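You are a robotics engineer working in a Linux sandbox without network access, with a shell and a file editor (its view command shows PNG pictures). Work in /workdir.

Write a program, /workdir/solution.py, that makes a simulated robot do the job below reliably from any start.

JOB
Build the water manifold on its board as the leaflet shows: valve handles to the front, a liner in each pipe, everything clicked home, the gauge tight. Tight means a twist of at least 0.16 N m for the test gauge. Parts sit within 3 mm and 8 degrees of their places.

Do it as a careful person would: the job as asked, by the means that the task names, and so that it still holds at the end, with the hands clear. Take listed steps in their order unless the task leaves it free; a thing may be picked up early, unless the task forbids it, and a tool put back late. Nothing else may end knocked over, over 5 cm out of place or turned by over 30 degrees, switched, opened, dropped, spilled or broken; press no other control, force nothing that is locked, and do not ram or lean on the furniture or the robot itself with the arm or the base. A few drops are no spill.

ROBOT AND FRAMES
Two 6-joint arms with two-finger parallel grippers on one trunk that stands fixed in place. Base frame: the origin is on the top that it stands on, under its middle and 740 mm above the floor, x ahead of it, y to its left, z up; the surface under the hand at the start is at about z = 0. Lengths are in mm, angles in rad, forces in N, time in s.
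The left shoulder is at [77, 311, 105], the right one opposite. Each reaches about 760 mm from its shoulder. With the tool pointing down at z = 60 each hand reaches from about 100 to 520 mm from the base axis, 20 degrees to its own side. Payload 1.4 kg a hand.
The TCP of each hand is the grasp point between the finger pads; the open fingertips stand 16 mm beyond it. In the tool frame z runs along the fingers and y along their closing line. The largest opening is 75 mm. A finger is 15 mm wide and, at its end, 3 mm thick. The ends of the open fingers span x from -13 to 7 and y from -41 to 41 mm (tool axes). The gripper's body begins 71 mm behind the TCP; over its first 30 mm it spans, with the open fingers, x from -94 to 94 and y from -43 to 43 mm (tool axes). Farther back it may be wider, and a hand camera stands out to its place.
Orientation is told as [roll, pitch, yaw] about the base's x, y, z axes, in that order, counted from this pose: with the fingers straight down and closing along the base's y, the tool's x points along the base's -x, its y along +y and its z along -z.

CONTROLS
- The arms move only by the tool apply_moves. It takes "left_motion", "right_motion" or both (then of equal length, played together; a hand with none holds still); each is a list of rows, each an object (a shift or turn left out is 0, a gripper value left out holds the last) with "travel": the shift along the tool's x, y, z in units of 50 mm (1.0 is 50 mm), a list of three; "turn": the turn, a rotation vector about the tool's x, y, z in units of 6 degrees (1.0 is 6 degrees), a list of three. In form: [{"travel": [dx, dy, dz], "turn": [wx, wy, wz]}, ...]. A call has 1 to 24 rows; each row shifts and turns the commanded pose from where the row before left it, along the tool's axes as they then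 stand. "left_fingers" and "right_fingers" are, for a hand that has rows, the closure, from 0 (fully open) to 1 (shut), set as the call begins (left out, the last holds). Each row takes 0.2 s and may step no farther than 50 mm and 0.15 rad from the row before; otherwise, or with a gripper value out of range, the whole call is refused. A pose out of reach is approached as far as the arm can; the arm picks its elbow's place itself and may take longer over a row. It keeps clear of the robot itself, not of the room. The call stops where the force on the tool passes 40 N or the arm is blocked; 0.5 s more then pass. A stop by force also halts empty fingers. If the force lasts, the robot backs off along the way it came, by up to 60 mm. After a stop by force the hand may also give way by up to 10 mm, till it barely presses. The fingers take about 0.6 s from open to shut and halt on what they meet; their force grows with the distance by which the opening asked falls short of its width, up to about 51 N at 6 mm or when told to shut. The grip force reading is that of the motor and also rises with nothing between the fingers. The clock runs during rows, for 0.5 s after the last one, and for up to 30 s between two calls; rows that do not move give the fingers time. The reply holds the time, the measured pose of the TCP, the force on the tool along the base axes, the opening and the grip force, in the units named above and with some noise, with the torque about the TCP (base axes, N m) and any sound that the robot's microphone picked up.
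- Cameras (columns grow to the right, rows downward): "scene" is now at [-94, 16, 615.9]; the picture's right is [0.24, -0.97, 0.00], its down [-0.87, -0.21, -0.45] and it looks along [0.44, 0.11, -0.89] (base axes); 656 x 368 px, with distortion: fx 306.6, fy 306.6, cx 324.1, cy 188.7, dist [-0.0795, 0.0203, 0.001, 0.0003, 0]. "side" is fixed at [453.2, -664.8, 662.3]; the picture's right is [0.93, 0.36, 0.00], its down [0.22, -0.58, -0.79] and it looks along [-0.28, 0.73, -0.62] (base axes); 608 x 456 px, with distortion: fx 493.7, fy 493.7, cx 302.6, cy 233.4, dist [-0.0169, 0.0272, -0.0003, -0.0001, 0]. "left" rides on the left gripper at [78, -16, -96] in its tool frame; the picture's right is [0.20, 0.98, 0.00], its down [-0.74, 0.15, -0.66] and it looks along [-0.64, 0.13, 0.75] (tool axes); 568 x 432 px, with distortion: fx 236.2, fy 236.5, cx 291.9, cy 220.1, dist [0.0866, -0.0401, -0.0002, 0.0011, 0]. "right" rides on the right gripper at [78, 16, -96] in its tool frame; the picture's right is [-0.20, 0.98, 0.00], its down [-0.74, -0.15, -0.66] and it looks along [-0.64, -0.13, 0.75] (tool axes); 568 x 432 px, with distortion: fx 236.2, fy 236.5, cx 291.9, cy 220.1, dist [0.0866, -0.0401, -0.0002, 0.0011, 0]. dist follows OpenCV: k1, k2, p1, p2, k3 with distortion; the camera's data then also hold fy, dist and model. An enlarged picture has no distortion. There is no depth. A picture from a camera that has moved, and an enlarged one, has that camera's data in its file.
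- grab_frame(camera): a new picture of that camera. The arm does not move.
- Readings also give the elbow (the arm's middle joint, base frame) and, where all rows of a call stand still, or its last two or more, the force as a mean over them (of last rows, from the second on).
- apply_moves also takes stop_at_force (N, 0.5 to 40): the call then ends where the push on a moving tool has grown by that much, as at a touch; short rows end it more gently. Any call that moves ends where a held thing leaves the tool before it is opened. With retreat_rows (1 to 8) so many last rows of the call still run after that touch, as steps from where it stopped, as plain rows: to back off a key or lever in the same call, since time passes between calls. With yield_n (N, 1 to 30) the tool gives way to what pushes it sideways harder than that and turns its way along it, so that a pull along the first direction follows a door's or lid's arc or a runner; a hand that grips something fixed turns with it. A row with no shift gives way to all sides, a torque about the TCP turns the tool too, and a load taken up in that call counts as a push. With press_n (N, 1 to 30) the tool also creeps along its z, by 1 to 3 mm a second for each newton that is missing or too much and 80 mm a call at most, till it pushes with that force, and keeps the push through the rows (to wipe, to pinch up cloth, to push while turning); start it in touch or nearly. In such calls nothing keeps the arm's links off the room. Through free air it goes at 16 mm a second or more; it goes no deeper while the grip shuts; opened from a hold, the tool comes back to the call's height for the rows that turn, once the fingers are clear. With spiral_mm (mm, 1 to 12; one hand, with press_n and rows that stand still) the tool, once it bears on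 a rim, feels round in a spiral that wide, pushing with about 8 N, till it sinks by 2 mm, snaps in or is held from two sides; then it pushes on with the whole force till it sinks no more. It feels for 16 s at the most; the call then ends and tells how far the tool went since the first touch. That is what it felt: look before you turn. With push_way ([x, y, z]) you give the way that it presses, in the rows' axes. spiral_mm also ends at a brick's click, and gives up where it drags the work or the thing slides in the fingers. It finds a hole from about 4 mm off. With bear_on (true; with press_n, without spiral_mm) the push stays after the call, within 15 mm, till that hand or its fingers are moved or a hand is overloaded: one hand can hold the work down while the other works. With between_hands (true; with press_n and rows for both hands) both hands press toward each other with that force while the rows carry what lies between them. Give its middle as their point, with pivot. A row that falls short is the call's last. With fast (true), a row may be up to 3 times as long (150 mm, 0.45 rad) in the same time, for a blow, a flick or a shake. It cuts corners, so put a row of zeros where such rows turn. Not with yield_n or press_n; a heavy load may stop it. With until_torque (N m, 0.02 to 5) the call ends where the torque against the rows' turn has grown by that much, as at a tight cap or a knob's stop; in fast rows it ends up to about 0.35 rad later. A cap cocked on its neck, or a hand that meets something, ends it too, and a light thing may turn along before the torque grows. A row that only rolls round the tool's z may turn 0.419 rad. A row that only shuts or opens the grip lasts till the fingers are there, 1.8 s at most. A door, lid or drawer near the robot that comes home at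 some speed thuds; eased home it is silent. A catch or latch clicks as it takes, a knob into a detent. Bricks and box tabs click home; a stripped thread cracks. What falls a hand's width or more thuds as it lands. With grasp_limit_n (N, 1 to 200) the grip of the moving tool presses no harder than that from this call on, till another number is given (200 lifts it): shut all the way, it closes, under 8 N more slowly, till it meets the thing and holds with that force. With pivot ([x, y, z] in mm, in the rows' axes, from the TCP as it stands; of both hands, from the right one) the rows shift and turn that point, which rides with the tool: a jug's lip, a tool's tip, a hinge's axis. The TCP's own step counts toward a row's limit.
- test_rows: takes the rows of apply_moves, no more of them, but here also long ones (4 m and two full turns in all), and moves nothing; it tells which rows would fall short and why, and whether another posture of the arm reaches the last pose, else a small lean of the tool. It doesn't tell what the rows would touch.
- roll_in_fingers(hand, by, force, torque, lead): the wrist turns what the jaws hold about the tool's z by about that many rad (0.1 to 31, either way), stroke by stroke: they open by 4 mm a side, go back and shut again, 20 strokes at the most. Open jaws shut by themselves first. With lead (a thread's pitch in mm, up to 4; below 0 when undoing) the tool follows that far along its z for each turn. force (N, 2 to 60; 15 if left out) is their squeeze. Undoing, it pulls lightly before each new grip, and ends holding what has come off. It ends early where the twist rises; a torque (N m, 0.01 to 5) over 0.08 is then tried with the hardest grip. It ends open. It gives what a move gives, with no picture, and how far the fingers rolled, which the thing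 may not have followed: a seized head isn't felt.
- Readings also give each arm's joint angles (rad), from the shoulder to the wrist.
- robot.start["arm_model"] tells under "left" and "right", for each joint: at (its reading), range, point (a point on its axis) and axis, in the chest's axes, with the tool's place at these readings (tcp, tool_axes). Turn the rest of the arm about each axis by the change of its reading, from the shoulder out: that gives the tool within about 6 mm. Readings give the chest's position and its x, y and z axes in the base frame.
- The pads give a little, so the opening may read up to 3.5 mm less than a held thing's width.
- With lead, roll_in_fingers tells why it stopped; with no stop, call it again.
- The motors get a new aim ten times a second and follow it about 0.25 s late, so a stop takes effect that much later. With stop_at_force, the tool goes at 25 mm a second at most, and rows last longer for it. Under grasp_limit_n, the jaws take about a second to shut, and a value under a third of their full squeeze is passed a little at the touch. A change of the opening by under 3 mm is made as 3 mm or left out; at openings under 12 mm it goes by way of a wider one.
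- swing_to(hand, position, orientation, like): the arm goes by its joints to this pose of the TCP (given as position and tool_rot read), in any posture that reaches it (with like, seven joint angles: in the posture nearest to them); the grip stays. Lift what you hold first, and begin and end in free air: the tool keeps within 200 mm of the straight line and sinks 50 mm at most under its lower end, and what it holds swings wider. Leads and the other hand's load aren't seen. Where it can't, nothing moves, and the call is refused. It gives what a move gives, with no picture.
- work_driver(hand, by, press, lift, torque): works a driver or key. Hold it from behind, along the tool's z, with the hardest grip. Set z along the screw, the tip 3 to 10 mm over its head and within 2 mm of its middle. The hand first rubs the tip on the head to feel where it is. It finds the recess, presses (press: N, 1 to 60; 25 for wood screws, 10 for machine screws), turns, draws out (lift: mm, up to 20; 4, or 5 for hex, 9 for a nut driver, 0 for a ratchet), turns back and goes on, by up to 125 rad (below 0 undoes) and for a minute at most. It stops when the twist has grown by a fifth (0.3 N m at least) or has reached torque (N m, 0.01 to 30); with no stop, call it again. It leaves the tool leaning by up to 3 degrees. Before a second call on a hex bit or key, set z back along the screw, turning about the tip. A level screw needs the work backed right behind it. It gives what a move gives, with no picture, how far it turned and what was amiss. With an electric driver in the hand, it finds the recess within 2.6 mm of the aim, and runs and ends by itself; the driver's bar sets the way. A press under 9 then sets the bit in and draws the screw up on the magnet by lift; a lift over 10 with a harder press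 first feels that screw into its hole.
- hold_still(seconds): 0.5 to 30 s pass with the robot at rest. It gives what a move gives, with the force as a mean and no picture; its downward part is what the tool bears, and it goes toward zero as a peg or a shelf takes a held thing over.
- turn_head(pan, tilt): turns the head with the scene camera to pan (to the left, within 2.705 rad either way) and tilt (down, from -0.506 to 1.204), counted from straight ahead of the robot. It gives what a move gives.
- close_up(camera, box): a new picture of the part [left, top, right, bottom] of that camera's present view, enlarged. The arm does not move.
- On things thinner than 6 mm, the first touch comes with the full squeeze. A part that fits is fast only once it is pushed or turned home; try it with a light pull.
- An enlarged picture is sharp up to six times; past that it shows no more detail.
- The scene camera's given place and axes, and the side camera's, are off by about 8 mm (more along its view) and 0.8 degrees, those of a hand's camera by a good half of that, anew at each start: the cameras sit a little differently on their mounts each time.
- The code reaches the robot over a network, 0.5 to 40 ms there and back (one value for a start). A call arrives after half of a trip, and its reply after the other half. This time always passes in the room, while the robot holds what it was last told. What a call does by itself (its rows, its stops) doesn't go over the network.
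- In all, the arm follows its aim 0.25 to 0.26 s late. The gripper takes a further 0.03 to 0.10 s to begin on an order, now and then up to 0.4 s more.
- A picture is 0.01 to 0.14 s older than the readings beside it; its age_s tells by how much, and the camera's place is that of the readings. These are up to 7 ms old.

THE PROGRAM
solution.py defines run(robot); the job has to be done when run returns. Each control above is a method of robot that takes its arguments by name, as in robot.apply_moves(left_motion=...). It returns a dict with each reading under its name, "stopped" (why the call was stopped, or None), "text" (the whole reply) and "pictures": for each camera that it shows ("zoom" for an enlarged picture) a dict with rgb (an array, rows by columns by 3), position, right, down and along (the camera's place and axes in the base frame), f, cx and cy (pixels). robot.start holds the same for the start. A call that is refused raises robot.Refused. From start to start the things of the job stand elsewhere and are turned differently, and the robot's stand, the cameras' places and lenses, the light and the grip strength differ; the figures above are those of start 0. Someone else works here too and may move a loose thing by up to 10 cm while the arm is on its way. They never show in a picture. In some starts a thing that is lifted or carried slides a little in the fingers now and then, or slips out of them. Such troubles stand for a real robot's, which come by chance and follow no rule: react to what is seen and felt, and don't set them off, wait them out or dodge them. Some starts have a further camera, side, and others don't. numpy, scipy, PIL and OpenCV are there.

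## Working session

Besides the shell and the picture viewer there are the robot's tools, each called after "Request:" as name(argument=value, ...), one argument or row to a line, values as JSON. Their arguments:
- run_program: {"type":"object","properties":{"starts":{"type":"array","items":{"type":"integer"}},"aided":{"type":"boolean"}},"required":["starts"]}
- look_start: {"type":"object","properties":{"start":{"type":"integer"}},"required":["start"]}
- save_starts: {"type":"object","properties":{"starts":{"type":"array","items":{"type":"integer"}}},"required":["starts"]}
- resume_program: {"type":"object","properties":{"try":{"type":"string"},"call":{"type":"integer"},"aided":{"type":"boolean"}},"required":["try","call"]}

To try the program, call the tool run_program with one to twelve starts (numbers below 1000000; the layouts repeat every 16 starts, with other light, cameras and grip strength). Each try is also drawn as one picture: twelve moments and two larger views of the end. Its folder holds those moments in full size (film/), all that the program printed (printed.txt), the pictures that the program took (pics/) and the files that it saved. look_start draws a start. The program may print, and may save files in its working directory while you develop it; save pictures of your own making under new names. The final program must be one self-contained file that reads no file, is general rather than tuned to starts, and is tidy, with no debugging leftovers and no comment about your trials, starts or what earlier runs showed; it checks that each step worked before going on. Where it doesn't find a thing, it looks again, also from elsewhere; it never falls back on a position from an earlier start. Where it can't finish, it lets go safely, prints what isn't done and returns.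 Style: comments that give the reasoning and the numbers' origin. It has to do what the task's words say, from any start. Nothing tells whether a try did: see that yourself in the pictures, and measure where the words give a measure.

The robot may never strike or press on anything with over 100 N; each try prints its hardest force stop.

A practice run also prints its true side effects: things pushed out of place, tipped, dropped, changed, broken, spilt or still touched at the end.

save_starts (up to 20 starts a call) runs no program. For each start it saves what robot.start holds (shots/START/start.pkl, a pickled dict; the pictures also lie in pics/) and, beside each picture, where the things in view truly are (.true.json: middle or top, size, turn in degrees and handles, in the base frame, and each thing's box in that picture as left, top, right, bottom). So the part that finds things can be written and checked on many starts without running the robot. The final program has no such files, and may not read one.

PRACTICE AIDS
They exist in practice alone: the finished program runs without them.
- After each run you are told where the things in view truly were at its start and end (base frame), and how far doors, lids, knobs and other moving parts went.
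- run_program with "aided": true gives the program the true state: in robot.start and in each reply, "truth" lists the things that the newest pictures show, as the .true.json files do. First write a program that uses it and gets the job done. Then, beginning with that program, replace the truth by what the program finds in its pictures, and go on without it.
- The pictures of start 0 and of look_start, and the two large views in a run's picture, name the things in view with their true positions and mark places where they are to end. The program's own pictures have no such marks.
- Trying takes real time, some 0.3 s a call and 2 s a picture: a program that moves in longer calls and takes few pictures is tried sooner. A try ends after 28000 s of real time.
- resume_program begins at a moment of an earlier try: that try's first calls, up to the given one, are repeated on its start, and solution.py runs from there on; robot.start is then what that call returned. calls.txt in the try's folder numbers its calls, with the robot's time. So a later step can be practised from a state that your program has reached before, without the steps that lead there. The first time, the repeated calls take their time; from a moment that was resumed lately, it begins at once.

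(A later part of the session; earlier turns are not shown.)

View /workdir/runs/055_start210/film.png

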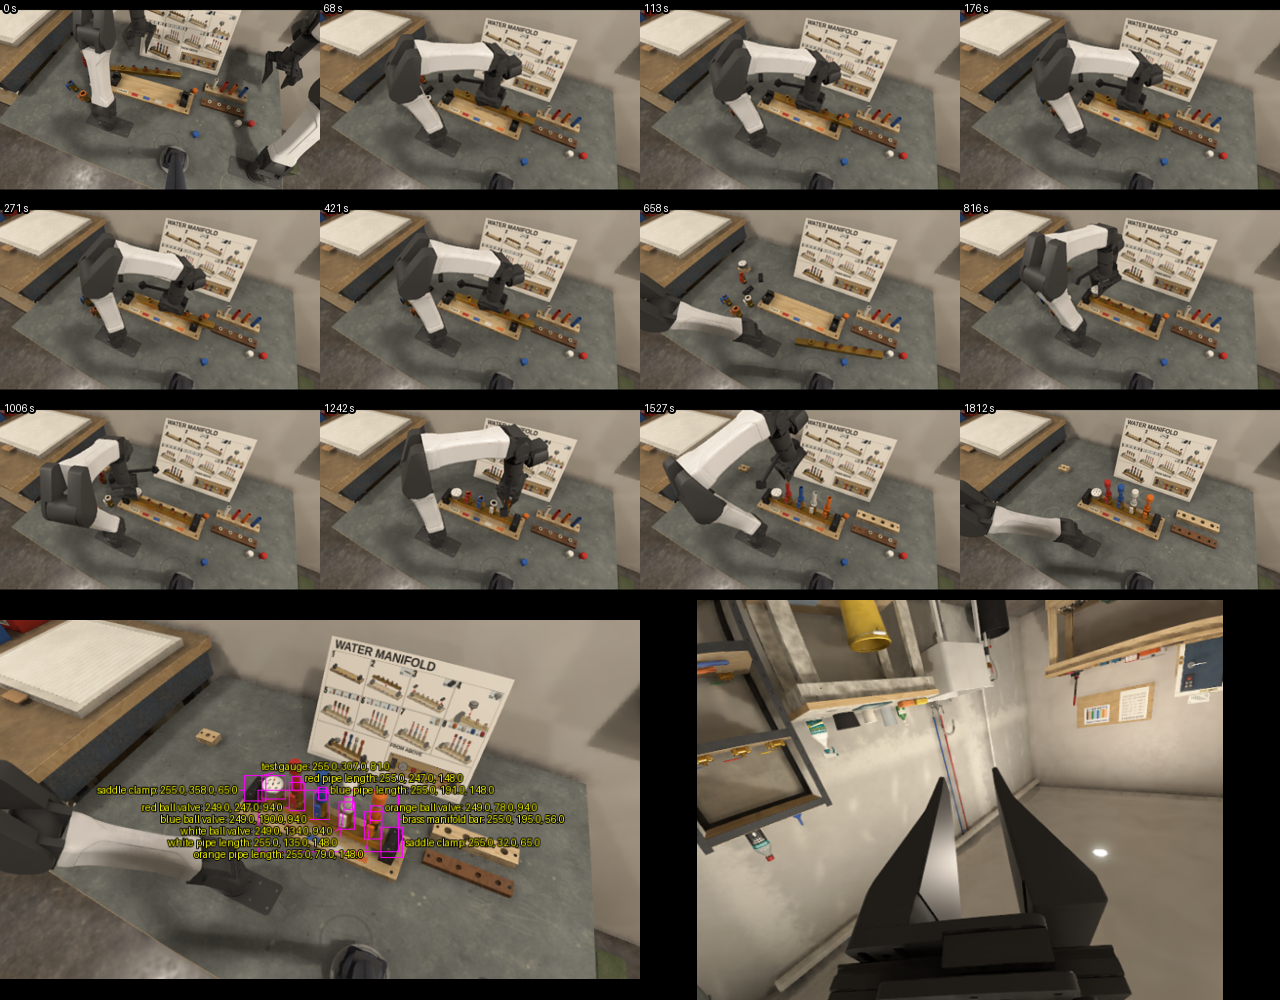

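```bash
cd /workdir && ls runs/055_start210/pics | head -60 | tr '\n' ' '; echo; head -80 runs/055_start210/calls.txt | cut -c1-150; cat dev/fits.py; ls dev
```

```text
000_left.json 000_left.png 000_right.json 000_right.png 000_scene.json 000_scene.png 000_side.json 000_side.png 007_scene.json 007_scene.png 009_scene.json 009_scene.png 010_zoom.json 010_zoom.png 011_zoom.json 011_zoom.png 012_zoom.json 012_zoom.png 013_zoom.json 013_zoom.png 014_zoom.json 014_zoom.png 015_zoom.json 015_zoom.png 019_left.json 019_left.png 022_left.json 022_left.png 030_left.json 030_left.png 033_left.json 033_left.png 040_left.json 040_left.png 053_left.json 053_left.png 056_left.json 056_left.png 068_left.json 068_left.png 070_left.json 070_left.png 083_left.json 083_left.png 087_left.json 087_left.png 1007_left.json 1007_left.png 1009_left.json 1009_left.png 100_left.json 100_left.png 1013_left.json 1013_left.png 1021_left.json 1021_left.png 1032_left.json 1032_left.png 1034_left.json 1034_left.png 
1 5.5 s apply_moves
2 8.5 s apply_moves
3 14.0 s apply_moves
4 16.9 s apply_moves
5 16.9 s grab_frame
6 18.4 s turn_head
7 18.4 s grab_frame
8 18.6 s close_up
9 18.6 s close_up
10 18.6 s close_up
11 18.6 s close_up
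12 18.7 s close_up
13 18.7 s close_up
14 49.7 s apply_moves
15 53.0 s apply_moves
16 53.0 s grab_frame
17 56.1 s apply_moves
18 56.1 s grab_frame
19 58.2 s apply_moves
20 59.7 s apply_moves
21 60.9 s apply_moves
22 61.8 s apply_moves
23 63.1 s apply_moves
24 64.5 s apply_moves
25 64.5 s grab_frame
26 67.9 s apply_moves
27 67.9 s grab_frame
28 70.0 s apply_moves
29 70.7 s apply_moves
30 71.4 s apply_moves
31 72.2 s apply_moves
32 72.9 s apply_moves
33 73.0 s grab_frame
34 74.6 s apply_moves
35 75.3 s apply_moves
36 76.1 s apply_moves
37 76.8 s apply_moves
38 78.0 s apply_moves
39 79.1 s apply_moves
40 80.3 s apply_moves
41 81.6 s apply_moves
42 82.8 s apply_moves
43 84.1 s apply_moves
44 84.2 s grab_frame
45 86.2 s apply_moves
46 86.9 s apply_moves
47 87.0 s grab_frame
48 88.6 s apply_moves
49 89.3 s apply_moves
50 90.0 s apply_moves
51 91.2 s apply_moves
52 92.3 s apply_moves
53 93.5 s apply_moves
54 94.9 s apply_moves
55 96.0 s apply_moves
56 97.2 s apply_moves
57 97.2 s grab_frame
58 99.2 s apply_moves
59 99.2 s grab_frame
60 100.7 s apply_moves
61 101.5 s apply_moves
62 102.2 s apply_moves
63 102.9 s apply_moves
64 104.1 s apply_moves
65 105.2 s apply_moves
66 106.6 s apply_moves
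67 107.9 s apply_moves
68 109.1 s apply_moves
69 110.4 s apply_moves
70 110.5 s grab_frame
71 112.5 s apply_moves
72 113.3 s apply_moves
73 113.3 s grab_frame
74 114.9 s apply_moves
75 115.7 s apply_moves
76 116.4 s apply_moves
77 117.2 s apply_moves
78 117.9 s apply_moves
79 119.0 s apply_moves
80 120.2 s apply_moves
exec(open('/workdir/dev/lib.py').read())
run=sys.argv[1]; ns=[int(a) for a in sys.argv[4:]]; ims=[]
for n in ns:
    f=f'{rundir(run)}/fit_{n:03d}.jpg'
    if os.path.exists(f):
        m=cv2.imread(f); cv2.putText(m,str(n),(10,40),0,1.3,(0,255,255),3); ims.append(m)
mont(ims,int(sys.argv[2]),'tmp_a.png',int(sys.argv[3]))
armerr.pkl
calib.py
calib_draw.pkl
calib_out.pkl
calib_par.py
cd.py
crops.py
e1.py
e20.py
e21.py
e22.py
e23.py
ed.py
ends.py
fits.py
harness.py
lib.py
mksnap.py
show.py
snap.py
snap_010.pkl
snap_011.pkl
snap_024.pkl
snap_025.pkl
snap_026_start1.pkl
snap_026_start6.pkl
snaps1.pkl
snaps2.pkl
t1.py
t10.py
t11.py
t12.py
t13.py
t14.py
t15.py
t16.py
t17.py
t18.py
t19.py
t2.py
t20.py
t21.py
t22.py
t23.py
t24.py
t25.py
t26.py
t27.py
t28.py
t29.py
t3.py
t30.py
t31.py
t32.py
t33.py
t4.py
t40.py
t41.py
t42.py
t43.py
t44.py
t45.py
t46.py
t47.py
t48.py
t49.py
t5.py
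t50.py
t51.py
t52.py
t6.py
t60.py
t61.py
t62.py
t63.py
t64.py
t65.py
t66.py
t67.py
t68.py
t69.py
t7.py
t70.py
t71.py
t72.py
t73.py
t74.py
t75.py
t76.py
t8.py
t80.py
t81.py
t82.py
t83.py
t84.py
t85.py
t86.py
t87.py
t9.py
tr.py
turns_050.pkl
turns_051.pkl
valves_048.pkl
valves_050.pkl
valves_051.pkl
x1.py
x10.py
x11.py
x2.py
x3.py
x4.py
x5.py
x6.py
x7.py
x8.py
x9.py
z.py
```

```bash
cd /workdir && cat src/g_find.py
```

```text
# ---------------------------------------------------------------------------------------------
# Finding things
# ---------------------------------------------------------------------------------------------

def kind_of(name):
    return name.split()[-1]


def grid(region, step):
    """Points on the table in a region (x0, x1, y0, y1)."""
    x, y = np.meshgrid(np.arange(*region[:2], step), np.arange(*region[2:], step))
    return np.c_[x.ravel(), y.ravel(), np.zeros(x.size)]


def around(point, reach):
    return point[0] - reach, point[0] + reach, point[1] - reach, point[1] + reach


RACKS = ('pipe rack', 'liner rack', 'holder')
# A guess at a thing's pose on a parent that has held up in a view, and where its middle then is.
Lead = namedtuple('Lead', 'merit match parent pose place')


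class Finder:
    # Grid step and headings to try. The fixtures face the robot; loose things may lie anyhow.
    GRIDS = {
        'board': (8, np.arange(-20, 21, 2.5)), 'leaflet': (9, np.arange(-36, 37, 3)),
        'rack': (5, np.arange(-20, 21, 4)), 'bar': (6, np.arange(-180, 180, 3)),
        'clamp': (3, np.arange(0, 180, 10)), 'valve': (3, np.arange(0, 360, 60)),
        'gauge': (3, [0]), 'cap': (2.5, [0]), 'pipe': (2.5, [0]), 'liner': (2, [0]),
    }
    # For a part that may have fallen: the step in heading, the tilts at which it rests on a flat top, those at
    # which it may lean on something, and the turns about its axis. A valve rolls till its handle touches.
    FALLS = {
        'bar': (4, (0, 90), (), (0, 180)), 'clamp': (15, (0, 90, 162), (25,), (0, 90)),
        'valve': (15, (0, 90, 180), (25, 50, 70, 110), (103, 257)), 'pipe': (10, (0, 90), (25, 50, 70, 110), (0,)),
        'gauge': (24, (52, 90, 180), (0, 25, 70, 110, 135), (0,)),
        'cap': (24, (0, 90, 180), (25, 50, 70, 110, 135, 160), (0,)),
        'liner': (24, (0, 84, 180), (25, 50, 110, 135, 160), (0,)),
    }
    SURE = 1.6      # the merit that a part in plain view reaches
    LOOSE = ['bar', 'first clamp', 'second clamp'] + [f'{c} {kind}' for kind in ('valve', 'cap') for c in OUTLETS]

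    def __init__(self, rig):
        self.rig, self.world = rig, rig.world
        shapes = {'board': board_shape(), 'leaflet': leaflet_shape(), 'bar': bar_shape(),
                  'pipe rack': rack_shape('wood', 20, 24), 'liner rack': rack_shape('brown', 17, 14),
                  'gauge': gauge_shape(), 'holder': holder_shape(),
                  'first clamp': clamp_shape(), 'second clamp': clamp_shape()}
        for colour in OUTLETS:
            shapes.update({colour + ' valve': valve_shape(colour), colour + ' pipe': pipe_shape(colour),
                           colour + ' liner': liner_shape(), colour + ' cap': cap_shape(colour)})
        for name, shape in shapes.items():
            self.world.add(name, shape)
        self.boxes = self.first_seen = None     # the head camera's tiles, and what they showed in the survey
        self.astray = set()     # the parts that may lie anyhow
        self.stands = {name: [(parent, seat)] for name, parent, seat in steps()}    # what they may have dropped into
        self.hunts = {}         # for each lost part, the leads that are still to be followed
        self.empty = {name: [] for name in self.stands}     # where close looks did not find them

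    def known(self, name):
        return self.world.things[name].parent is not None

    def free_spot(self, name, pose, parent=None):
        """Whether a thing could be at this pose without being inside another than its parent, or a cap's liner."""
        middle = self.world.things[name].shape.middle(pose)
        for other, shape, at, _ in self.world.screens(self.world.frames()):
            if other not in (name, parent) and (kind_of(name), kind_of(other)) != ('cap', 'liner'):
                point = inverse(at) @ np.r_[middle, 1]
                if any(np.all(solid.planes @ point < 0) for solid in shape.solids):
                    return False
        return True

    def turn_to_handle(self, view, name, frames):
        """The turn about a valve's axis after which its handle matches the picture best."""
        pose, camera = frames[name][0], frames[view.camera + ' camera'][0]
        eye = (inverse(pose) @ camera)[:3, 3]
        *body, ring = self.world.things[name].shape.solids[:4]
        turns, levels = spin(2, np.arange(0, 360, 3) * DEG), range(26, 60, 4)
        # Points toward the outer face, as the inner one mirrors the brass, and on the outline of the two round edges.
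        face = carry(turns, np.array([(HANDLE_X - 1, y, z) for y in range(-7, 8, 2) for z in levels]))
        rims = carry(turns, np.array([(HANDLE_X, y, z) for y in (-4.8, 4.8) for z in levels]))
        aside = unit(np.cross(eye - rims, UP))
        rims += 3.05 * aside * np.sign(np.sum(aside * (rims - np.roll(rims, len(levels), 1)), -1, keepdims=True))
        points = np.concatenate([face, rims], 1).reshape(-1, 3)
        # The ring and the leaflet may have the same colour; what is before them tells nothing either.
        beyond = 3 * points - 2 * eye
        blind = np.any([ring.hides(eye, beyond, 1)] + [solid.hides(eye, points, 0) for solid in body], 0)
        for other, shape, at, grow in self.world.screens(frames, view.camera):
            if other != name:
                ends = beyond if other == 'leaflet' else points
                blind |= shape.hides((inverse(at) @ camera)[:3, 3], carry(inverse(at) @ pose, ends), grow)
        pixels, above = (view.pixels(carry(inverse(camera) @ pose, points + rise * UP)) for rise in (0, 1))
        tint = view.look_up(view.colour_maps(1), list(COLOURS).index(name.split()[0]), pixels)
        edge = view.edge_nearness(pixels, (above - pixels)[:, ::-1] * [-1, 1], 2)
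        on_face = np.arange(len(points)) % (face.shape[1] + rims.shape[1]) < face.shape[1]
        # A lit patch of the table passes for white, so for that handle the outline has the larger say.
        scores = np.where(on_face, tint - 0.4, 14 * (edge - 0.2) * (name == 'white valve')) * ~blind
        scores = scores.reshape(len(turns), -1).sum(1)
        return turns[sum(np.roll(scores, k) for k in range(-2, 3)).argmax()]

    def try_pose(self, name, view, parent, pose, spread):
        self.world.put(name, parent, pose, spread)
        if parent in SIDE:
            self.loosen(name, 3)
        elif kind_of(name) == 'valve' and abs(pose[2, 2]) < 0.8:
            self.world.doubt(self.world.things[name].slot, (0, 0, 0, 0, 0, 0.25))
        return self.world.fit(view, [name])

    def leads(self, name, guesses, edges=0.0, odd=0.0):
        """Fits each guess (view, parent, pose, spread), and returns those that meet this share of their edges.

        Guesses at odd poses have so much less merit, and have to fit better.
        """
        world, thing, leads = self.world, self.world.things[name], []
        for view, parent, pose, spread in guesses:
            match = self.try_pose(name, view, parent, pose, spread)
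            if kind_of(name) == 'valve' and parent == 'table' and abs(pose[2, 2]) > 0.8 and match.good(name):
                turn = self.turn_to_handle(view, name, world.frames(match.state))
                pose = pose @ spin(2, match.state[thing.slot][5]) @ turn
                match = self.try_pose(name, view, parent, pose, (*spread[:5], 0.06))
            if (match.good(name) or (parent in SIDE and match.sound(name))) and match.edges[name] > edges + odd / 2:
                fitted = world.frames(match.state)[name][0]
                if self.free_spot(name, fitted, parent):
                    leads.append(Lead(match.merit(name) - odd, match, parent, pose, thing.shape.middle(fitted)))
        thing.parent = None
        return leads

    def choose(self, name, leads, least=0.0):
        """Takes the best lead for true, if it has this merit."""
        best = max(leads, key=lambda lead: lead.merit, default=None)
        if best is None or best.merit <= least:
            return False
        self.world.things[name].parent, self.world.things[name].pose = best.parent, best.pose
        self.world.accept(best.match)
        return True

    def candidates(self, name, views, places, turns, count, unheeded=()):
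        """The views and poses that score best for a thing, away from the unheeded things."""
        world = self.world
        world.things[name].parent = None
        found = [(score, view, pose) for view in views
                 for score, pose in world.scan(world.without(view, unheeded), world.things[name].shape, places, turns,
                                               self.GRIDS[kind_of(name)][0], count + 1)
                 if self.free_spot(name, pose)]
        found.sort(key=lambda entry: -entry[0])
        return [(view, pose) for score, view, pose in found[:count] if score > 0.75 * found[0][0]]

    def search(self, name, views, region, least=0.0):
        """Looks for a thing that stands upright somewhere in a region of the table."""
        step, yaws = self.GRIDS[kind_of(name)]
        places = grid(region, step) + GAUGE_REST * (name == 'gauge') * UP
        # The place is left wide open, so that it does not pull on the camera's errors.
        spread = (4 * step, 4 * step, 0.1, 0.002, 0.002, (yaws[1] - yaws[0]) * DEG if len(yaws) > 1 else 0)
        count = 12 if name == 'white cap' else 4    # any bright patch of the table passes for white
        found = self.candidates(name, views, places, spin(2, np.array(yaws) * DEG), count)
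        return self.choose(name, self.leads(name, [(view, 'table', pose, spread) for view, pose in found]), least)

    def fallen(self, name, views, region, edges=0.0):
        """Leads to a part that has dropped into its rack or seat, onto the bare table, or else anyhow on the fixtures."""
        world, shape, kind = self.world, self.world.things[name].shape, kind_of(name)
        pace, rests, leanings, rolls = self.FALLS[kind]

        def turns(tilts):
            counts = np.int32(360 / pace * np.sin(np.array(tilts) * DEG) ** shape.is_round) + 1
            return shape.grounded(np.concatenate([
                spin(2, np.arange(n) * 2 * np.pi / n) @ spin(1, tilt * DEG) @ spin(2, roll * DEG)
                for tilt, n in zip(tilts, counts) for roll in rolls]))

        spread = (0.7, 0.7, 3, 0.02, 0.02, 0.3 * (kind == 'valve'))
        leads = self.leads(name, [(view, *stand, spread) for stand in self.stands[name] for view in views], edges, 0.15)
        places = grid(region, self.GRIDS[kind][0])
        # Other parts, and the leaflet's pictures, pass for this one; on the bare table so may bits of the fixtures.
        others = [other for other in [*world.things, *SIDE] if other not in ('board', *RACKS)]
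        places[:, 2] = Room(world, 'left', others).tops(places)
        for tilts, top, unheeded in ((rests, 1, ['board', *RACKS, *others]), (rests + leanings, 60, others)):
            for view, pose in self.candidates(name, views, places[places[:, 2] < top], turns(sorted(tilts)), 10, unheeded):
                leans, raised = round(lean(pose) / DEG) not in rests, carry(pose, shape.corners())[:, 2].min() > 1
                spread = (7, 7, 7, 0.2, 0.2, 0.2) if leans else (7, 7, 1.5, 0.06, 0.06, 0.2)
                leads += self.leads(name, [(view, 'table', pose, spread)], edges, 0.15 * leans + 0.15 * raised)
            if any(lead.merit > self.SURE and not self.was_empty(name, lead.place) for lead in leads):
                break
        return leads

    def was_empty(self, name, place):
        return any(length(place - other) < 30 for other in self.empty[name])

    def inspect(self, view, name, place):
        """Makes out how a part lies near a place: in a hand's whole view, then in an enlarged picture."""
        world = self.world
        self.astray.add(name)
        leads = [lead for lead in self.fallen(name, [view], around(place, 130))
                 if not self.was_empty(name, lead.place) or length(lead.place - place) < 30]
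        if self.choose(name, leads, 1.2):
            # Enlarged, a part meets over 70 % of its edges; a shiny valve some fewer.
            middle, close = world.middle(name), self.close_up(view.camera, name, 18)
            if self.choose(name, self.fallen(name, [close], around(middle, 24), 0.6 if kind_of(name) == 'valve' else 0.68), 1.3):
                if world.things[name].parent == 'table':
                    # One picture gives its distance poorly, but it has to touch what it lies on.
                    points = carry(world.pose(name), world.things[name].shape.skin(5))
                    tops = Room(world, 'left', [name, *SIDE]).tops(points)
                    lowest = np.argmin(points[:, 2] - tops)
                    if abs(points[lowest, 2] - tops[lowest]) < 6:
                        world.observe_height(name, points[lowest], tops[lowest])
                return True
            self.empty[name].append(middle)
        self.empty[name].append(place)
        return False

    def share_in(self, view, name, frames):
        camera = frames[view.camera + ' camera'][0]
        return view.shows(carry(inverse(camera) @ frames[name][0], self.world.things[name].shape.skin(16))).mean()

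    def in_sight(self, view, wanted=None):
        """The wanted thing, and those known that a view shows large enough to be told from chance edges."""
        world, frames = self.world, self.world.frames()
        eye = frames[view.camera + ' camera'][0][:3, 3]
        return [name for name, thing in world.things.items() if name == wanted or (
                name in frames and thing.slot and thing.parent not in SIDE and name not in ('leaflet', 'holder')
                and self.share_in(view, name, frames) > 0.1
                and view.focal[0] * np.ptp(thing.shape.corners(), axis=0).max()
                > 28 * length(thing.shape.middle(frames[name][0]) - eye))]

    def settle(self, view, names, again=True):
        """Fixes the camera by these things together. Returns those that are where they were thought."""
        dropped = []
        for _ in range(3):
            if not names:
                break
            match = self.world.fit(view, names)
            sound = [name for name in names if match.sound(name)]
            amiss = [name for name in names if name not in sound and match.shown[name] > 0.12]
            if sound and not amiss:
                if match.strain < 7:
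                    self.world.accept(match)
                    # With the camera fixed, things that stand a little off are easier to find.
                    return sound + self.settle(view, dropped * again, False)
                for name in sound:
                    self.shake(name)
            names, dropped = sound, dropped + amiss
        return []

    def fit_fingers(self, view):
        """The fingers, which always show, tell how the camera sits on the hand."""
        names = [f'{view.camera} finger {sign}' for sign in (-1, 1)]
        match = self.world.fit(view, names)
        if all(match.good(name) for name in names):
            self.world.accept(match)

    def find_board(self):
        for pan in (None, 0.0, 0.6, -0.6):
            if pan is not None:
                self.rig.call('turn_head', pan=pan, tilt=0.95)
            if self.search('board', [self.rig.view('scene')], (120, 460, -450, 450)):
                return
        raise Trouble('the board is not to be seen')

    def table_area(self):
        middle = self.world.pose('board')[1, 3]
        return 20, 590, middle - 580, middle + 580

    def fill_racks(self, tiles):
        """Finds each colour's pipe. The liners are all alike, and are looked at as they are taken."""
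        spread = (0.6, 0.6, 0.3, 0.012, 0.012, 0)     # they have play in their holes
        frames = self.world.frames()
        view = max(tiles, key=lambda tile: self.share_in(tile, 'pipe rack', frames))
        for colour, hole in zip(OUTLETS, RACK_HOLES):
            self.world.put(colour + ' liner', 'liner rack', shift(0, hole, LINER_REST), spread)
        for name in (colour + ' pipe' for colour in sorted(OUTLETS, key='white'.__eq__)):
            holes = [shift(0, hole, PIPE_REST) for hole in RACK_HOLES]
            holes = [pose for pose in holes if self.free_spot(name, frames['pipe rack'][0] @ pose)]
            guesses = [(view, 'pipe rack', pose, spread) for pose in holes]
            if not self.known(name) and not self.choose(name, self.leads(name, guesses)):
                self.stands[name][1:] = [('pipe rack', pose) for pose in holes]

    def outlooks(self):
        """Views, each whole and in tiles: the head's of the job's area, then the hands' of what the shoulders hide."""
        rig, middle = self.rig, self.world.pose('board')[1, 3]
        tile = np.array([(x, y, z) for x in (-130, 130) for y in (-200, 200) for z in (0, 60)], float)
        for hand in SIDE:
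            rig.park(hand)
        whole = rig.view('scene')
        self.settle(whole, ['board'])
        self.boxes = self.boxes or [rig.box('scene', tile + [x, middle + y, 0]) for y in (0, 360, -360) for x in (170, 390)]
        tiles = [rig.enlarged('scene', box) for box in self.boxes]
        for view in tiles[:2]:
            self.settle(view, ['board'])
        yield whole, tiles
        for hand in sorted(SIDE, key=lambda hand: SIDE[hand] * middle):
            for yaw in (-1.1, -0.6, 0.1, 0.9):
                stance = np.r_[yaw, PEERING]
                if np.min(Room(self.world, hand).clearance(stance[None], 75)) < 15:
                    continue
                try:
                    rig.park(hand, stance)
                except Trouble:
                    continue
                view = rig.view(hand)
                self.settle(view, self.in_sight(view))
                yield view, [view]
            rig.park(hand)

    def survey(self):
        """Finds everything with the head camera."""
        world = self.world
        for hand in SIDE:
            self.fit_fingers(self.rig.view(hand, self.rig.robot.start['pictures'][hand]))
            self.rig.park(hand)
        self.find_board()
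        middle = world.pose('board')[1, 3]
        self.rig.call('turn_head', pan=float(np.arctan2(middle, 400)), tilt=0.95)
        large = {'leaflet': (330, 560, middle - 200, middle + 200), 'bar': (100, 520, middle - 250, middle + 250)}

        def all_found(whole, tiles, least):
            for name in [*large, 'pipe rack', 'liner rack', 'gauge'] + self.LOOSE[1:]:
                if not self.known(name):
                    self.search(name, [whole] if name in large else tiles, large.get(name, self.table_area()),
                                least * (name in self.LOOSE))
            if self.known('pipe rack') and self.known('liner rack'):
                self.fill_racks(tiles)
            return all(self.known(name) for name in ['leaflet', 'red liner', 'gauge'] + self.LOOSE)

        # A match that falls well short of a sure one may be false, and is the last resort.
        outlooks = self.outlooks()
        first = next(outlooks)
        self.first_seen = [tile.rgb for tile in first[1]]
        found = all_found(*first, 1.5) or any(all_found(*views, 1.5) for views in outlooks)
        for hand in SIDE:
            self.rig.park(hand)
        if not found:
            all_found(*first, 0)
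        if self.known('gauge'):
            # The holder, which the gauge all but hides, takes over its place and the doubt about it.
            gauge, holder = world.things['gauge'], world.things['holder']
            holder.parent, holder.pose = 'table', gauge.pose @ shift(z=-GAUGE_REST)
            holder.slot, gauge.slot = gauge.slot, holder.slot
            world.put('gauge', 'holder', shift(z=GAUGE_REST), (0.6, 0.6, 0.3, 0.005, 0.005, 0))
        for name, thing in world.things.items():
            if thing.parent == 'table' and name != 'board':
                # From so far off, the models' errors alone misplace a thing by some millimetres.
                world.doubt(thing.slot, (2, 2, 0, 0, 0, 0.005))
            elif thing.parent in RACKS:
                self.stands[name].append((thing.parent, thing.pose))

    def hunt(self, name):
        """Leads to a lost part from one view after another: sure ones at once, the best others at the end."""
        others = []
        for whole, tiles in self.outlooks():
            # What has changed since the survey comes first.
            for views in [[whole]] if name == 'bar' or whole.camera in SIDE else [
                    [tile.changed_since(earlier) for tile, earlier in zip(tiles, self.first_seen)], tiles]:
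                leads = sorted(self.fallen(name, views, self.table_area()), key=lambda lead: -lead.merit)
                yield from (lead for lead in leads if lead.merit > self.SURE)
                others += [lead._replace(match=None) for lead in leads if lead.merit > 1.15]
        # A part that sits in a hole hardly shows from afar.
        for parent, pose in self.stands[name]:
            yield Lead(0, None, parent, pose, self.world.things[name].shape.middle(self.world.pose(parent) @ pose))
        others.sort(key=lambda lead: -lead.merit)
        yield from islice((lead for lead in others if not self.was_empty(name, lead.place)), 4)

    def look_again(self, name):
        """Takes a lost part to be at the next lead that has not been followed. When they run out, it starts afresh."""
        self.astray.add(name)
        leads = self.hunts.setdefault(name, self.hunt(name))
        lead = next((lead for lead in leads if not self.was_empty(name, lead.place)), None)
        for hand in SIDE:
            self.rig.park(hand)
        if lead is None:
            self.end_hunt(name)
            raise Trouble(f'the {name} is not to be found')
        aside = (lead.place - self.world.things[name].shape.middle(lead.pose)) * (lead.parent == 'table')
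        self.world.put(name, lead.parent, shift(*aside) @ lead.pose, (3, 3, 1, 0.02, 0.02, 0.1))

    def forget(self, name):
        self.empty[name].append(self.world.middle(name))
        self.world.things[name].parent = None

    def end_hunt(self, name):
        self.hunts.pop(name, None)
        self.empty[name].clear()

    def spot(self, hand, name, seen):
        """Takes a close look at a part before it is picked up, and at what stands next to it."""
        world, rack = self.world, self.world.things[name].parent
        view, place = self.rig.view(hand), world.middle(name)
        loose = [other for other in self.in_sight(view, name)
                 if other in self.LOOSE and world.things[other].parent == 'table' and other not in self.astray]
        for other in loose:
            world.doubt(world.things[other].slot, (1, 1, 0, 0, 0, 0.1 * (kind_of(other) == 'valve')))
        sound = self.settle(view, self.in_sight(view, name))
        if rack in RACKS and name not in sound:
            world.doubt(world.things[rack].slot, (3, 6, 0, 0, 0, 0.02))
            sound += self.settle(view, [other for other in self.in_sight(view, name)
                                        if rack in (other, world.things[other].parent)])
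        for other in loose:
            was = world.pose(other)
            # A neighbour matters only where the fingers could meet it, and may be too hidden to be found.
            if other == name or (other not in sound and length(was[:3, 3] - place) < 110
                                 and world.fit(view, [other]).shown[other] > 0.5):
                if not any(self.search(other, [view], around(was[:2, 3], reach)) for reach in (25, 130)) and other != name:
                    world.put(other, 'table', was, (3, 3, 0, 0, 0, 0.1))
        if name not in self.astray and (self.known(name) if name in loose else name in sound):
            return True
        # A fallen part that has just been made out may be half hidden from where the hand takes it.
        trusted = seen and name in self.astray and (name in sound or world.fit(view, [name]).shown[name] < 0.5)
        kept = world.keep(name)
        if self.inspect(view, name, place):
            return True
        if trusted:
            world.restore(name, kept)
            self.empty[name] = [other for other in self.empty[name] if length(other - place) > 30]
        return trusted

    def loosen(self, name, by):
        """A held part may shift and swivel in the plane of the fingers, hardly across it."""
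        world, thing = self.world, self.world.things[name]
        # A liner hangs by its thin flange, which lets it rock every way.
        turns = (0.04, 0.06, 0.04) if kind_of(name) == 'liner' else (0.004, 0.03, 0.004)
        pads = shift(GRIPS[kind_of(name)].pad[0], 0, GRIPS[kind_of(name)].pad[1])
        world.doubt(thing.slot, by * np.array([1, 0.15, 1, *turns]), inverse(thing.pose) @ pads)
        world.doubt(thing.slot, (0, 0, 0, 0, 0, 0.03 * by * (kind_of(name) == 'valve')))

    def shake(self, name):
        """Valves and pipes have a degree or so of play in their seats, and lean anew when touched."""
        if kind_of(name) in ('valve', 'pipe') and self.world.things[name].parent != 'table':
            play = 0.012 if kind_of(name) == 'pipe' else 0.005
            self.world.doubt(self.world.things[name].slot, (0, 0, 0, play, play, 0))

    def held(self, view, name):
        """Finds a part in the fingers, where it may have slid and swivelled. Tells whether it was seen."""
        world, thing, hand = self.world, self.world.things[name], view.camera
        self.loosen(name, 0.7)
        match = world.fit(view, [name])
        if match.sound(name) and match.edges[name] > 0.72 and match.strain < 3.5:
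            world.accept(match)
            return True
        kept = world.keep(name)
        tool, point = world.pose(hand), np.array(GRIPS[kind_of(name)].point, float)
        was = inverse(tool) @ world.pose(name)
        x, z = np.meshgrid(np.arange(-24, 17, 2.0), np.arange(-12, 33, 2.0))
        places = carry(tool, np.c_[x.ravel(), 0 * x.ravel() + carry(was, point[None])[0, 1], z.ravel()])
        turns = tool @ spin(1, np.arange(-48, 49, 4) * DEG) @ was
        turns[:, :3, 3] = -turns[:, :3, :3] @ point
        poses = [was] + [inverse(tool) @ pose for _, pose in world.scan(view, thing.shape, places, turns, 2, 3)]
        # Another pose has to fit clearly better than the one that is known.
        least, edges = np.array([match.merit(name), match.edges[name]]) + 0.1 if match.sound(name) else (0, 0)
        if self.choose(name, self.leads(name, [(view, hand, pose, np.zeros(6)) for pose in poses], edges), least):
            return True
        world.restore(name, kept)
        if match.sound(name):
            world.accept(match)
        return match.sound(name)

    def close_up(self, camera, name, margin, below=0):
        """An enlarged picture of a thing, with a margin round it and so much more of what is under it."""
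        corners = carry(self.world.pose(name), self.world.things[name].shape.corners())
        box = margin * np.array([(x, y, z) for x in (-1, 1) for y in (-1, 1) for z in (-1 - below / margin, 1)])
        return self.rig.enlarged(camera, self.rig.box(camera, (corners[:, None] + box).reshape(-1, 3)))

    def sight(self, hand, name, close):
        """Looks at a held part together with the things under it. Tells whether both were seen."""
        view = self.close_up(hand, name, 8, 22) if close else self.rig.view(hand)
        return all([self.settle(view, self.in_sight(view)), self.held(view, name)])

    def cross_check(self, name):
        """A hand's camera judges distance poorly; the head's sees a held part from another side."""
        self.world.doubt(self.world.slots['scene camera'], (1.5, 1.5, 1.5, 0.002, 0.002, 0.002))
        view = self.close_up('scene', name, 8, 60)
        if self.settle(view, self.in_sight(view)):
            self.loosen(name, 0.4)
            self.settle(view, [name])
```

```bash
cd /workdir && cat dev/lib.py | head -60; python3 - <<'E'
import cv2, numpy as np
ims=[]
for n in ['007_scene','009_scene','019_left','022_left','030_left','033_left']:
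    m=cv2.imread(f'runs/055_start210/pics/{n}.png'); m=cv2.resize(m,(640,int(640*m.shape[0]/m.shape[1]))); c=np.zeros((490,640,3),np.uint8); c[:m.shape[0]]=m; cv2.putText(c,n,(5,20),0,.7,(0,255,255),2); ims.append(c)
cv2.imwrite('tmp_a.png',np.vstack([np.hstack(ims[i:i+2]) for i in (0,2,4)]))
E
```

```text
import glob,pickle,json,time,sys,os
for _f in sorted(glob.glob('/workdir/src/*.py')): exec(compile(open(_f).read(),_f,'exec'))
np.set_printoptions(precision=3,suppress=True,linewidth=170)
def draw(view,rgb,samples,hit=None,sc=1.6,extra=None):
    m=cv2.resize(np.ascontiguousarray(rgb[:,:,::-1]),None,fx=sc,fy=sc,interpolation=cv2.INTER_CUBIC)
    def dot(p,c,r=14):
        if abs(p).max()<5000: cv2.circle(m,tuple(int(a) for a in ((p+.5)*sc-.5)*16),r,c,-1,cv2.LINE_AA,4)
    if samples is not None:
        for i,p in enumerate(samples.pixels): dot(p,(0,255,0) if hit is None or hit[i] else (255,0,255))
    if extra is not None:
        for p in extra: dot(p,(255,255,0))
    return m
def head_pose(pic):
    A=np.array([pic['right'],pic['down'],pic['along']],float); u,_,v=np.linalg.svd(A); T=shift(*pic['position']); T[:3,:3]=(u@v).T; return T
def truth(s):
    T={}
    for f in sorted(glob.glob(f'/workdir/shots/{s}/pics/*.true.json')):
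        for t in json.load(open(f))['things']: T[(t['name'],tuple(t['centre']))]=t
    return list(T.values())
def mont(ims,cols,name,w=None):
    w=w or ims[0].shape[1]; ims=[cv2.resize(m,(w,int(w*m.shape[0]/m.shape[1])),interpolation=cv2.INTER_AREA) for m in ims]; rows=[]
    for i in range(0,len(ims),cols):
        r=ims[i:i+cols]; H=max(m.shape[0] for m in r)
        rows.append(np.hstack([np.pad(m,((0,H-m.shape[0]),(0,0),(0,0))) for m in r]+[np.zeros((H,w,3),np.uint8)]*(cols-len(r))))
    cv2.imwrite(name,np.vstack(rows))
def load_log(d):
    L=[]
    with open(os.path.join(d,'log.pkl'),'rb') as f:
        while True:
            try: L.append(pickle.load(f))
            except EOFError: return L
def unpack(r):
    r=dict(r)
    if r.get('pictures'): r['pictures']={c:dict(p,rgb=cv2.imdecode(p['rgb'],1)) for c,p in r['pictures'].items()}
    return r
class Replay:
    Refused=Exception
    def __init__(s,d): s.L=load_log(d); s.start=unpack(s.L[0][2]); s.i=0
    def __getattr__(s,name):
        def f(**k):
            j=s.i+1
            while j<len(s.L) and s.L[j][0]!=name and name!='apply_moves': j+=1
            if j<len(s.L) and s.L[j][0]==name: s.i=j
            return unpack(s.L[s.i][2])
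        return f
_V=View
class View(_V):
    def __init__(s,c,p,t): _V.__init__(s,c,p,t); s.table=t; s.raw=p['rgb']
def rundir(n): return f'/workdir/runs/{n}' if os.path.isdir(f'/workdir/runs/{n}') else sorted(glob.glob(f'/workdir/runs/{n}*'))[0]
def load_state(job,S):
    w,r=job.world,job.rig
    w.state,w.q,w.opening,w.head=S['state'].copy(),dict(S['q']),dict(S['opening']),S['head']
    if S['cover'] is not None: w.cover=S['cover'].astype(float)
    for n,(p,T) in S['things'].items(): w.things[n].parent,w.things[n].pose,w.things[n].slot=p,T,S.get('slots',{}).get(n,w.things[n].slot)
    if 'astray' in S: job.finder.astray,job.finder.stands,job.finder.empty,job.origin=S['astray']; job.finder.empty={k:[p for p in v if len(p)==3] for k,v in job.finder.empty.items()}
    r.aim,r.sag,r.weight,r.table_colour,job.hand=dict(S['aim']),dict(S['sag']),dict(S['weight']),S['table'],S['hand']
def load_all(f):
    L=[]
    with open(f,'rb') as f:
        while True:
```

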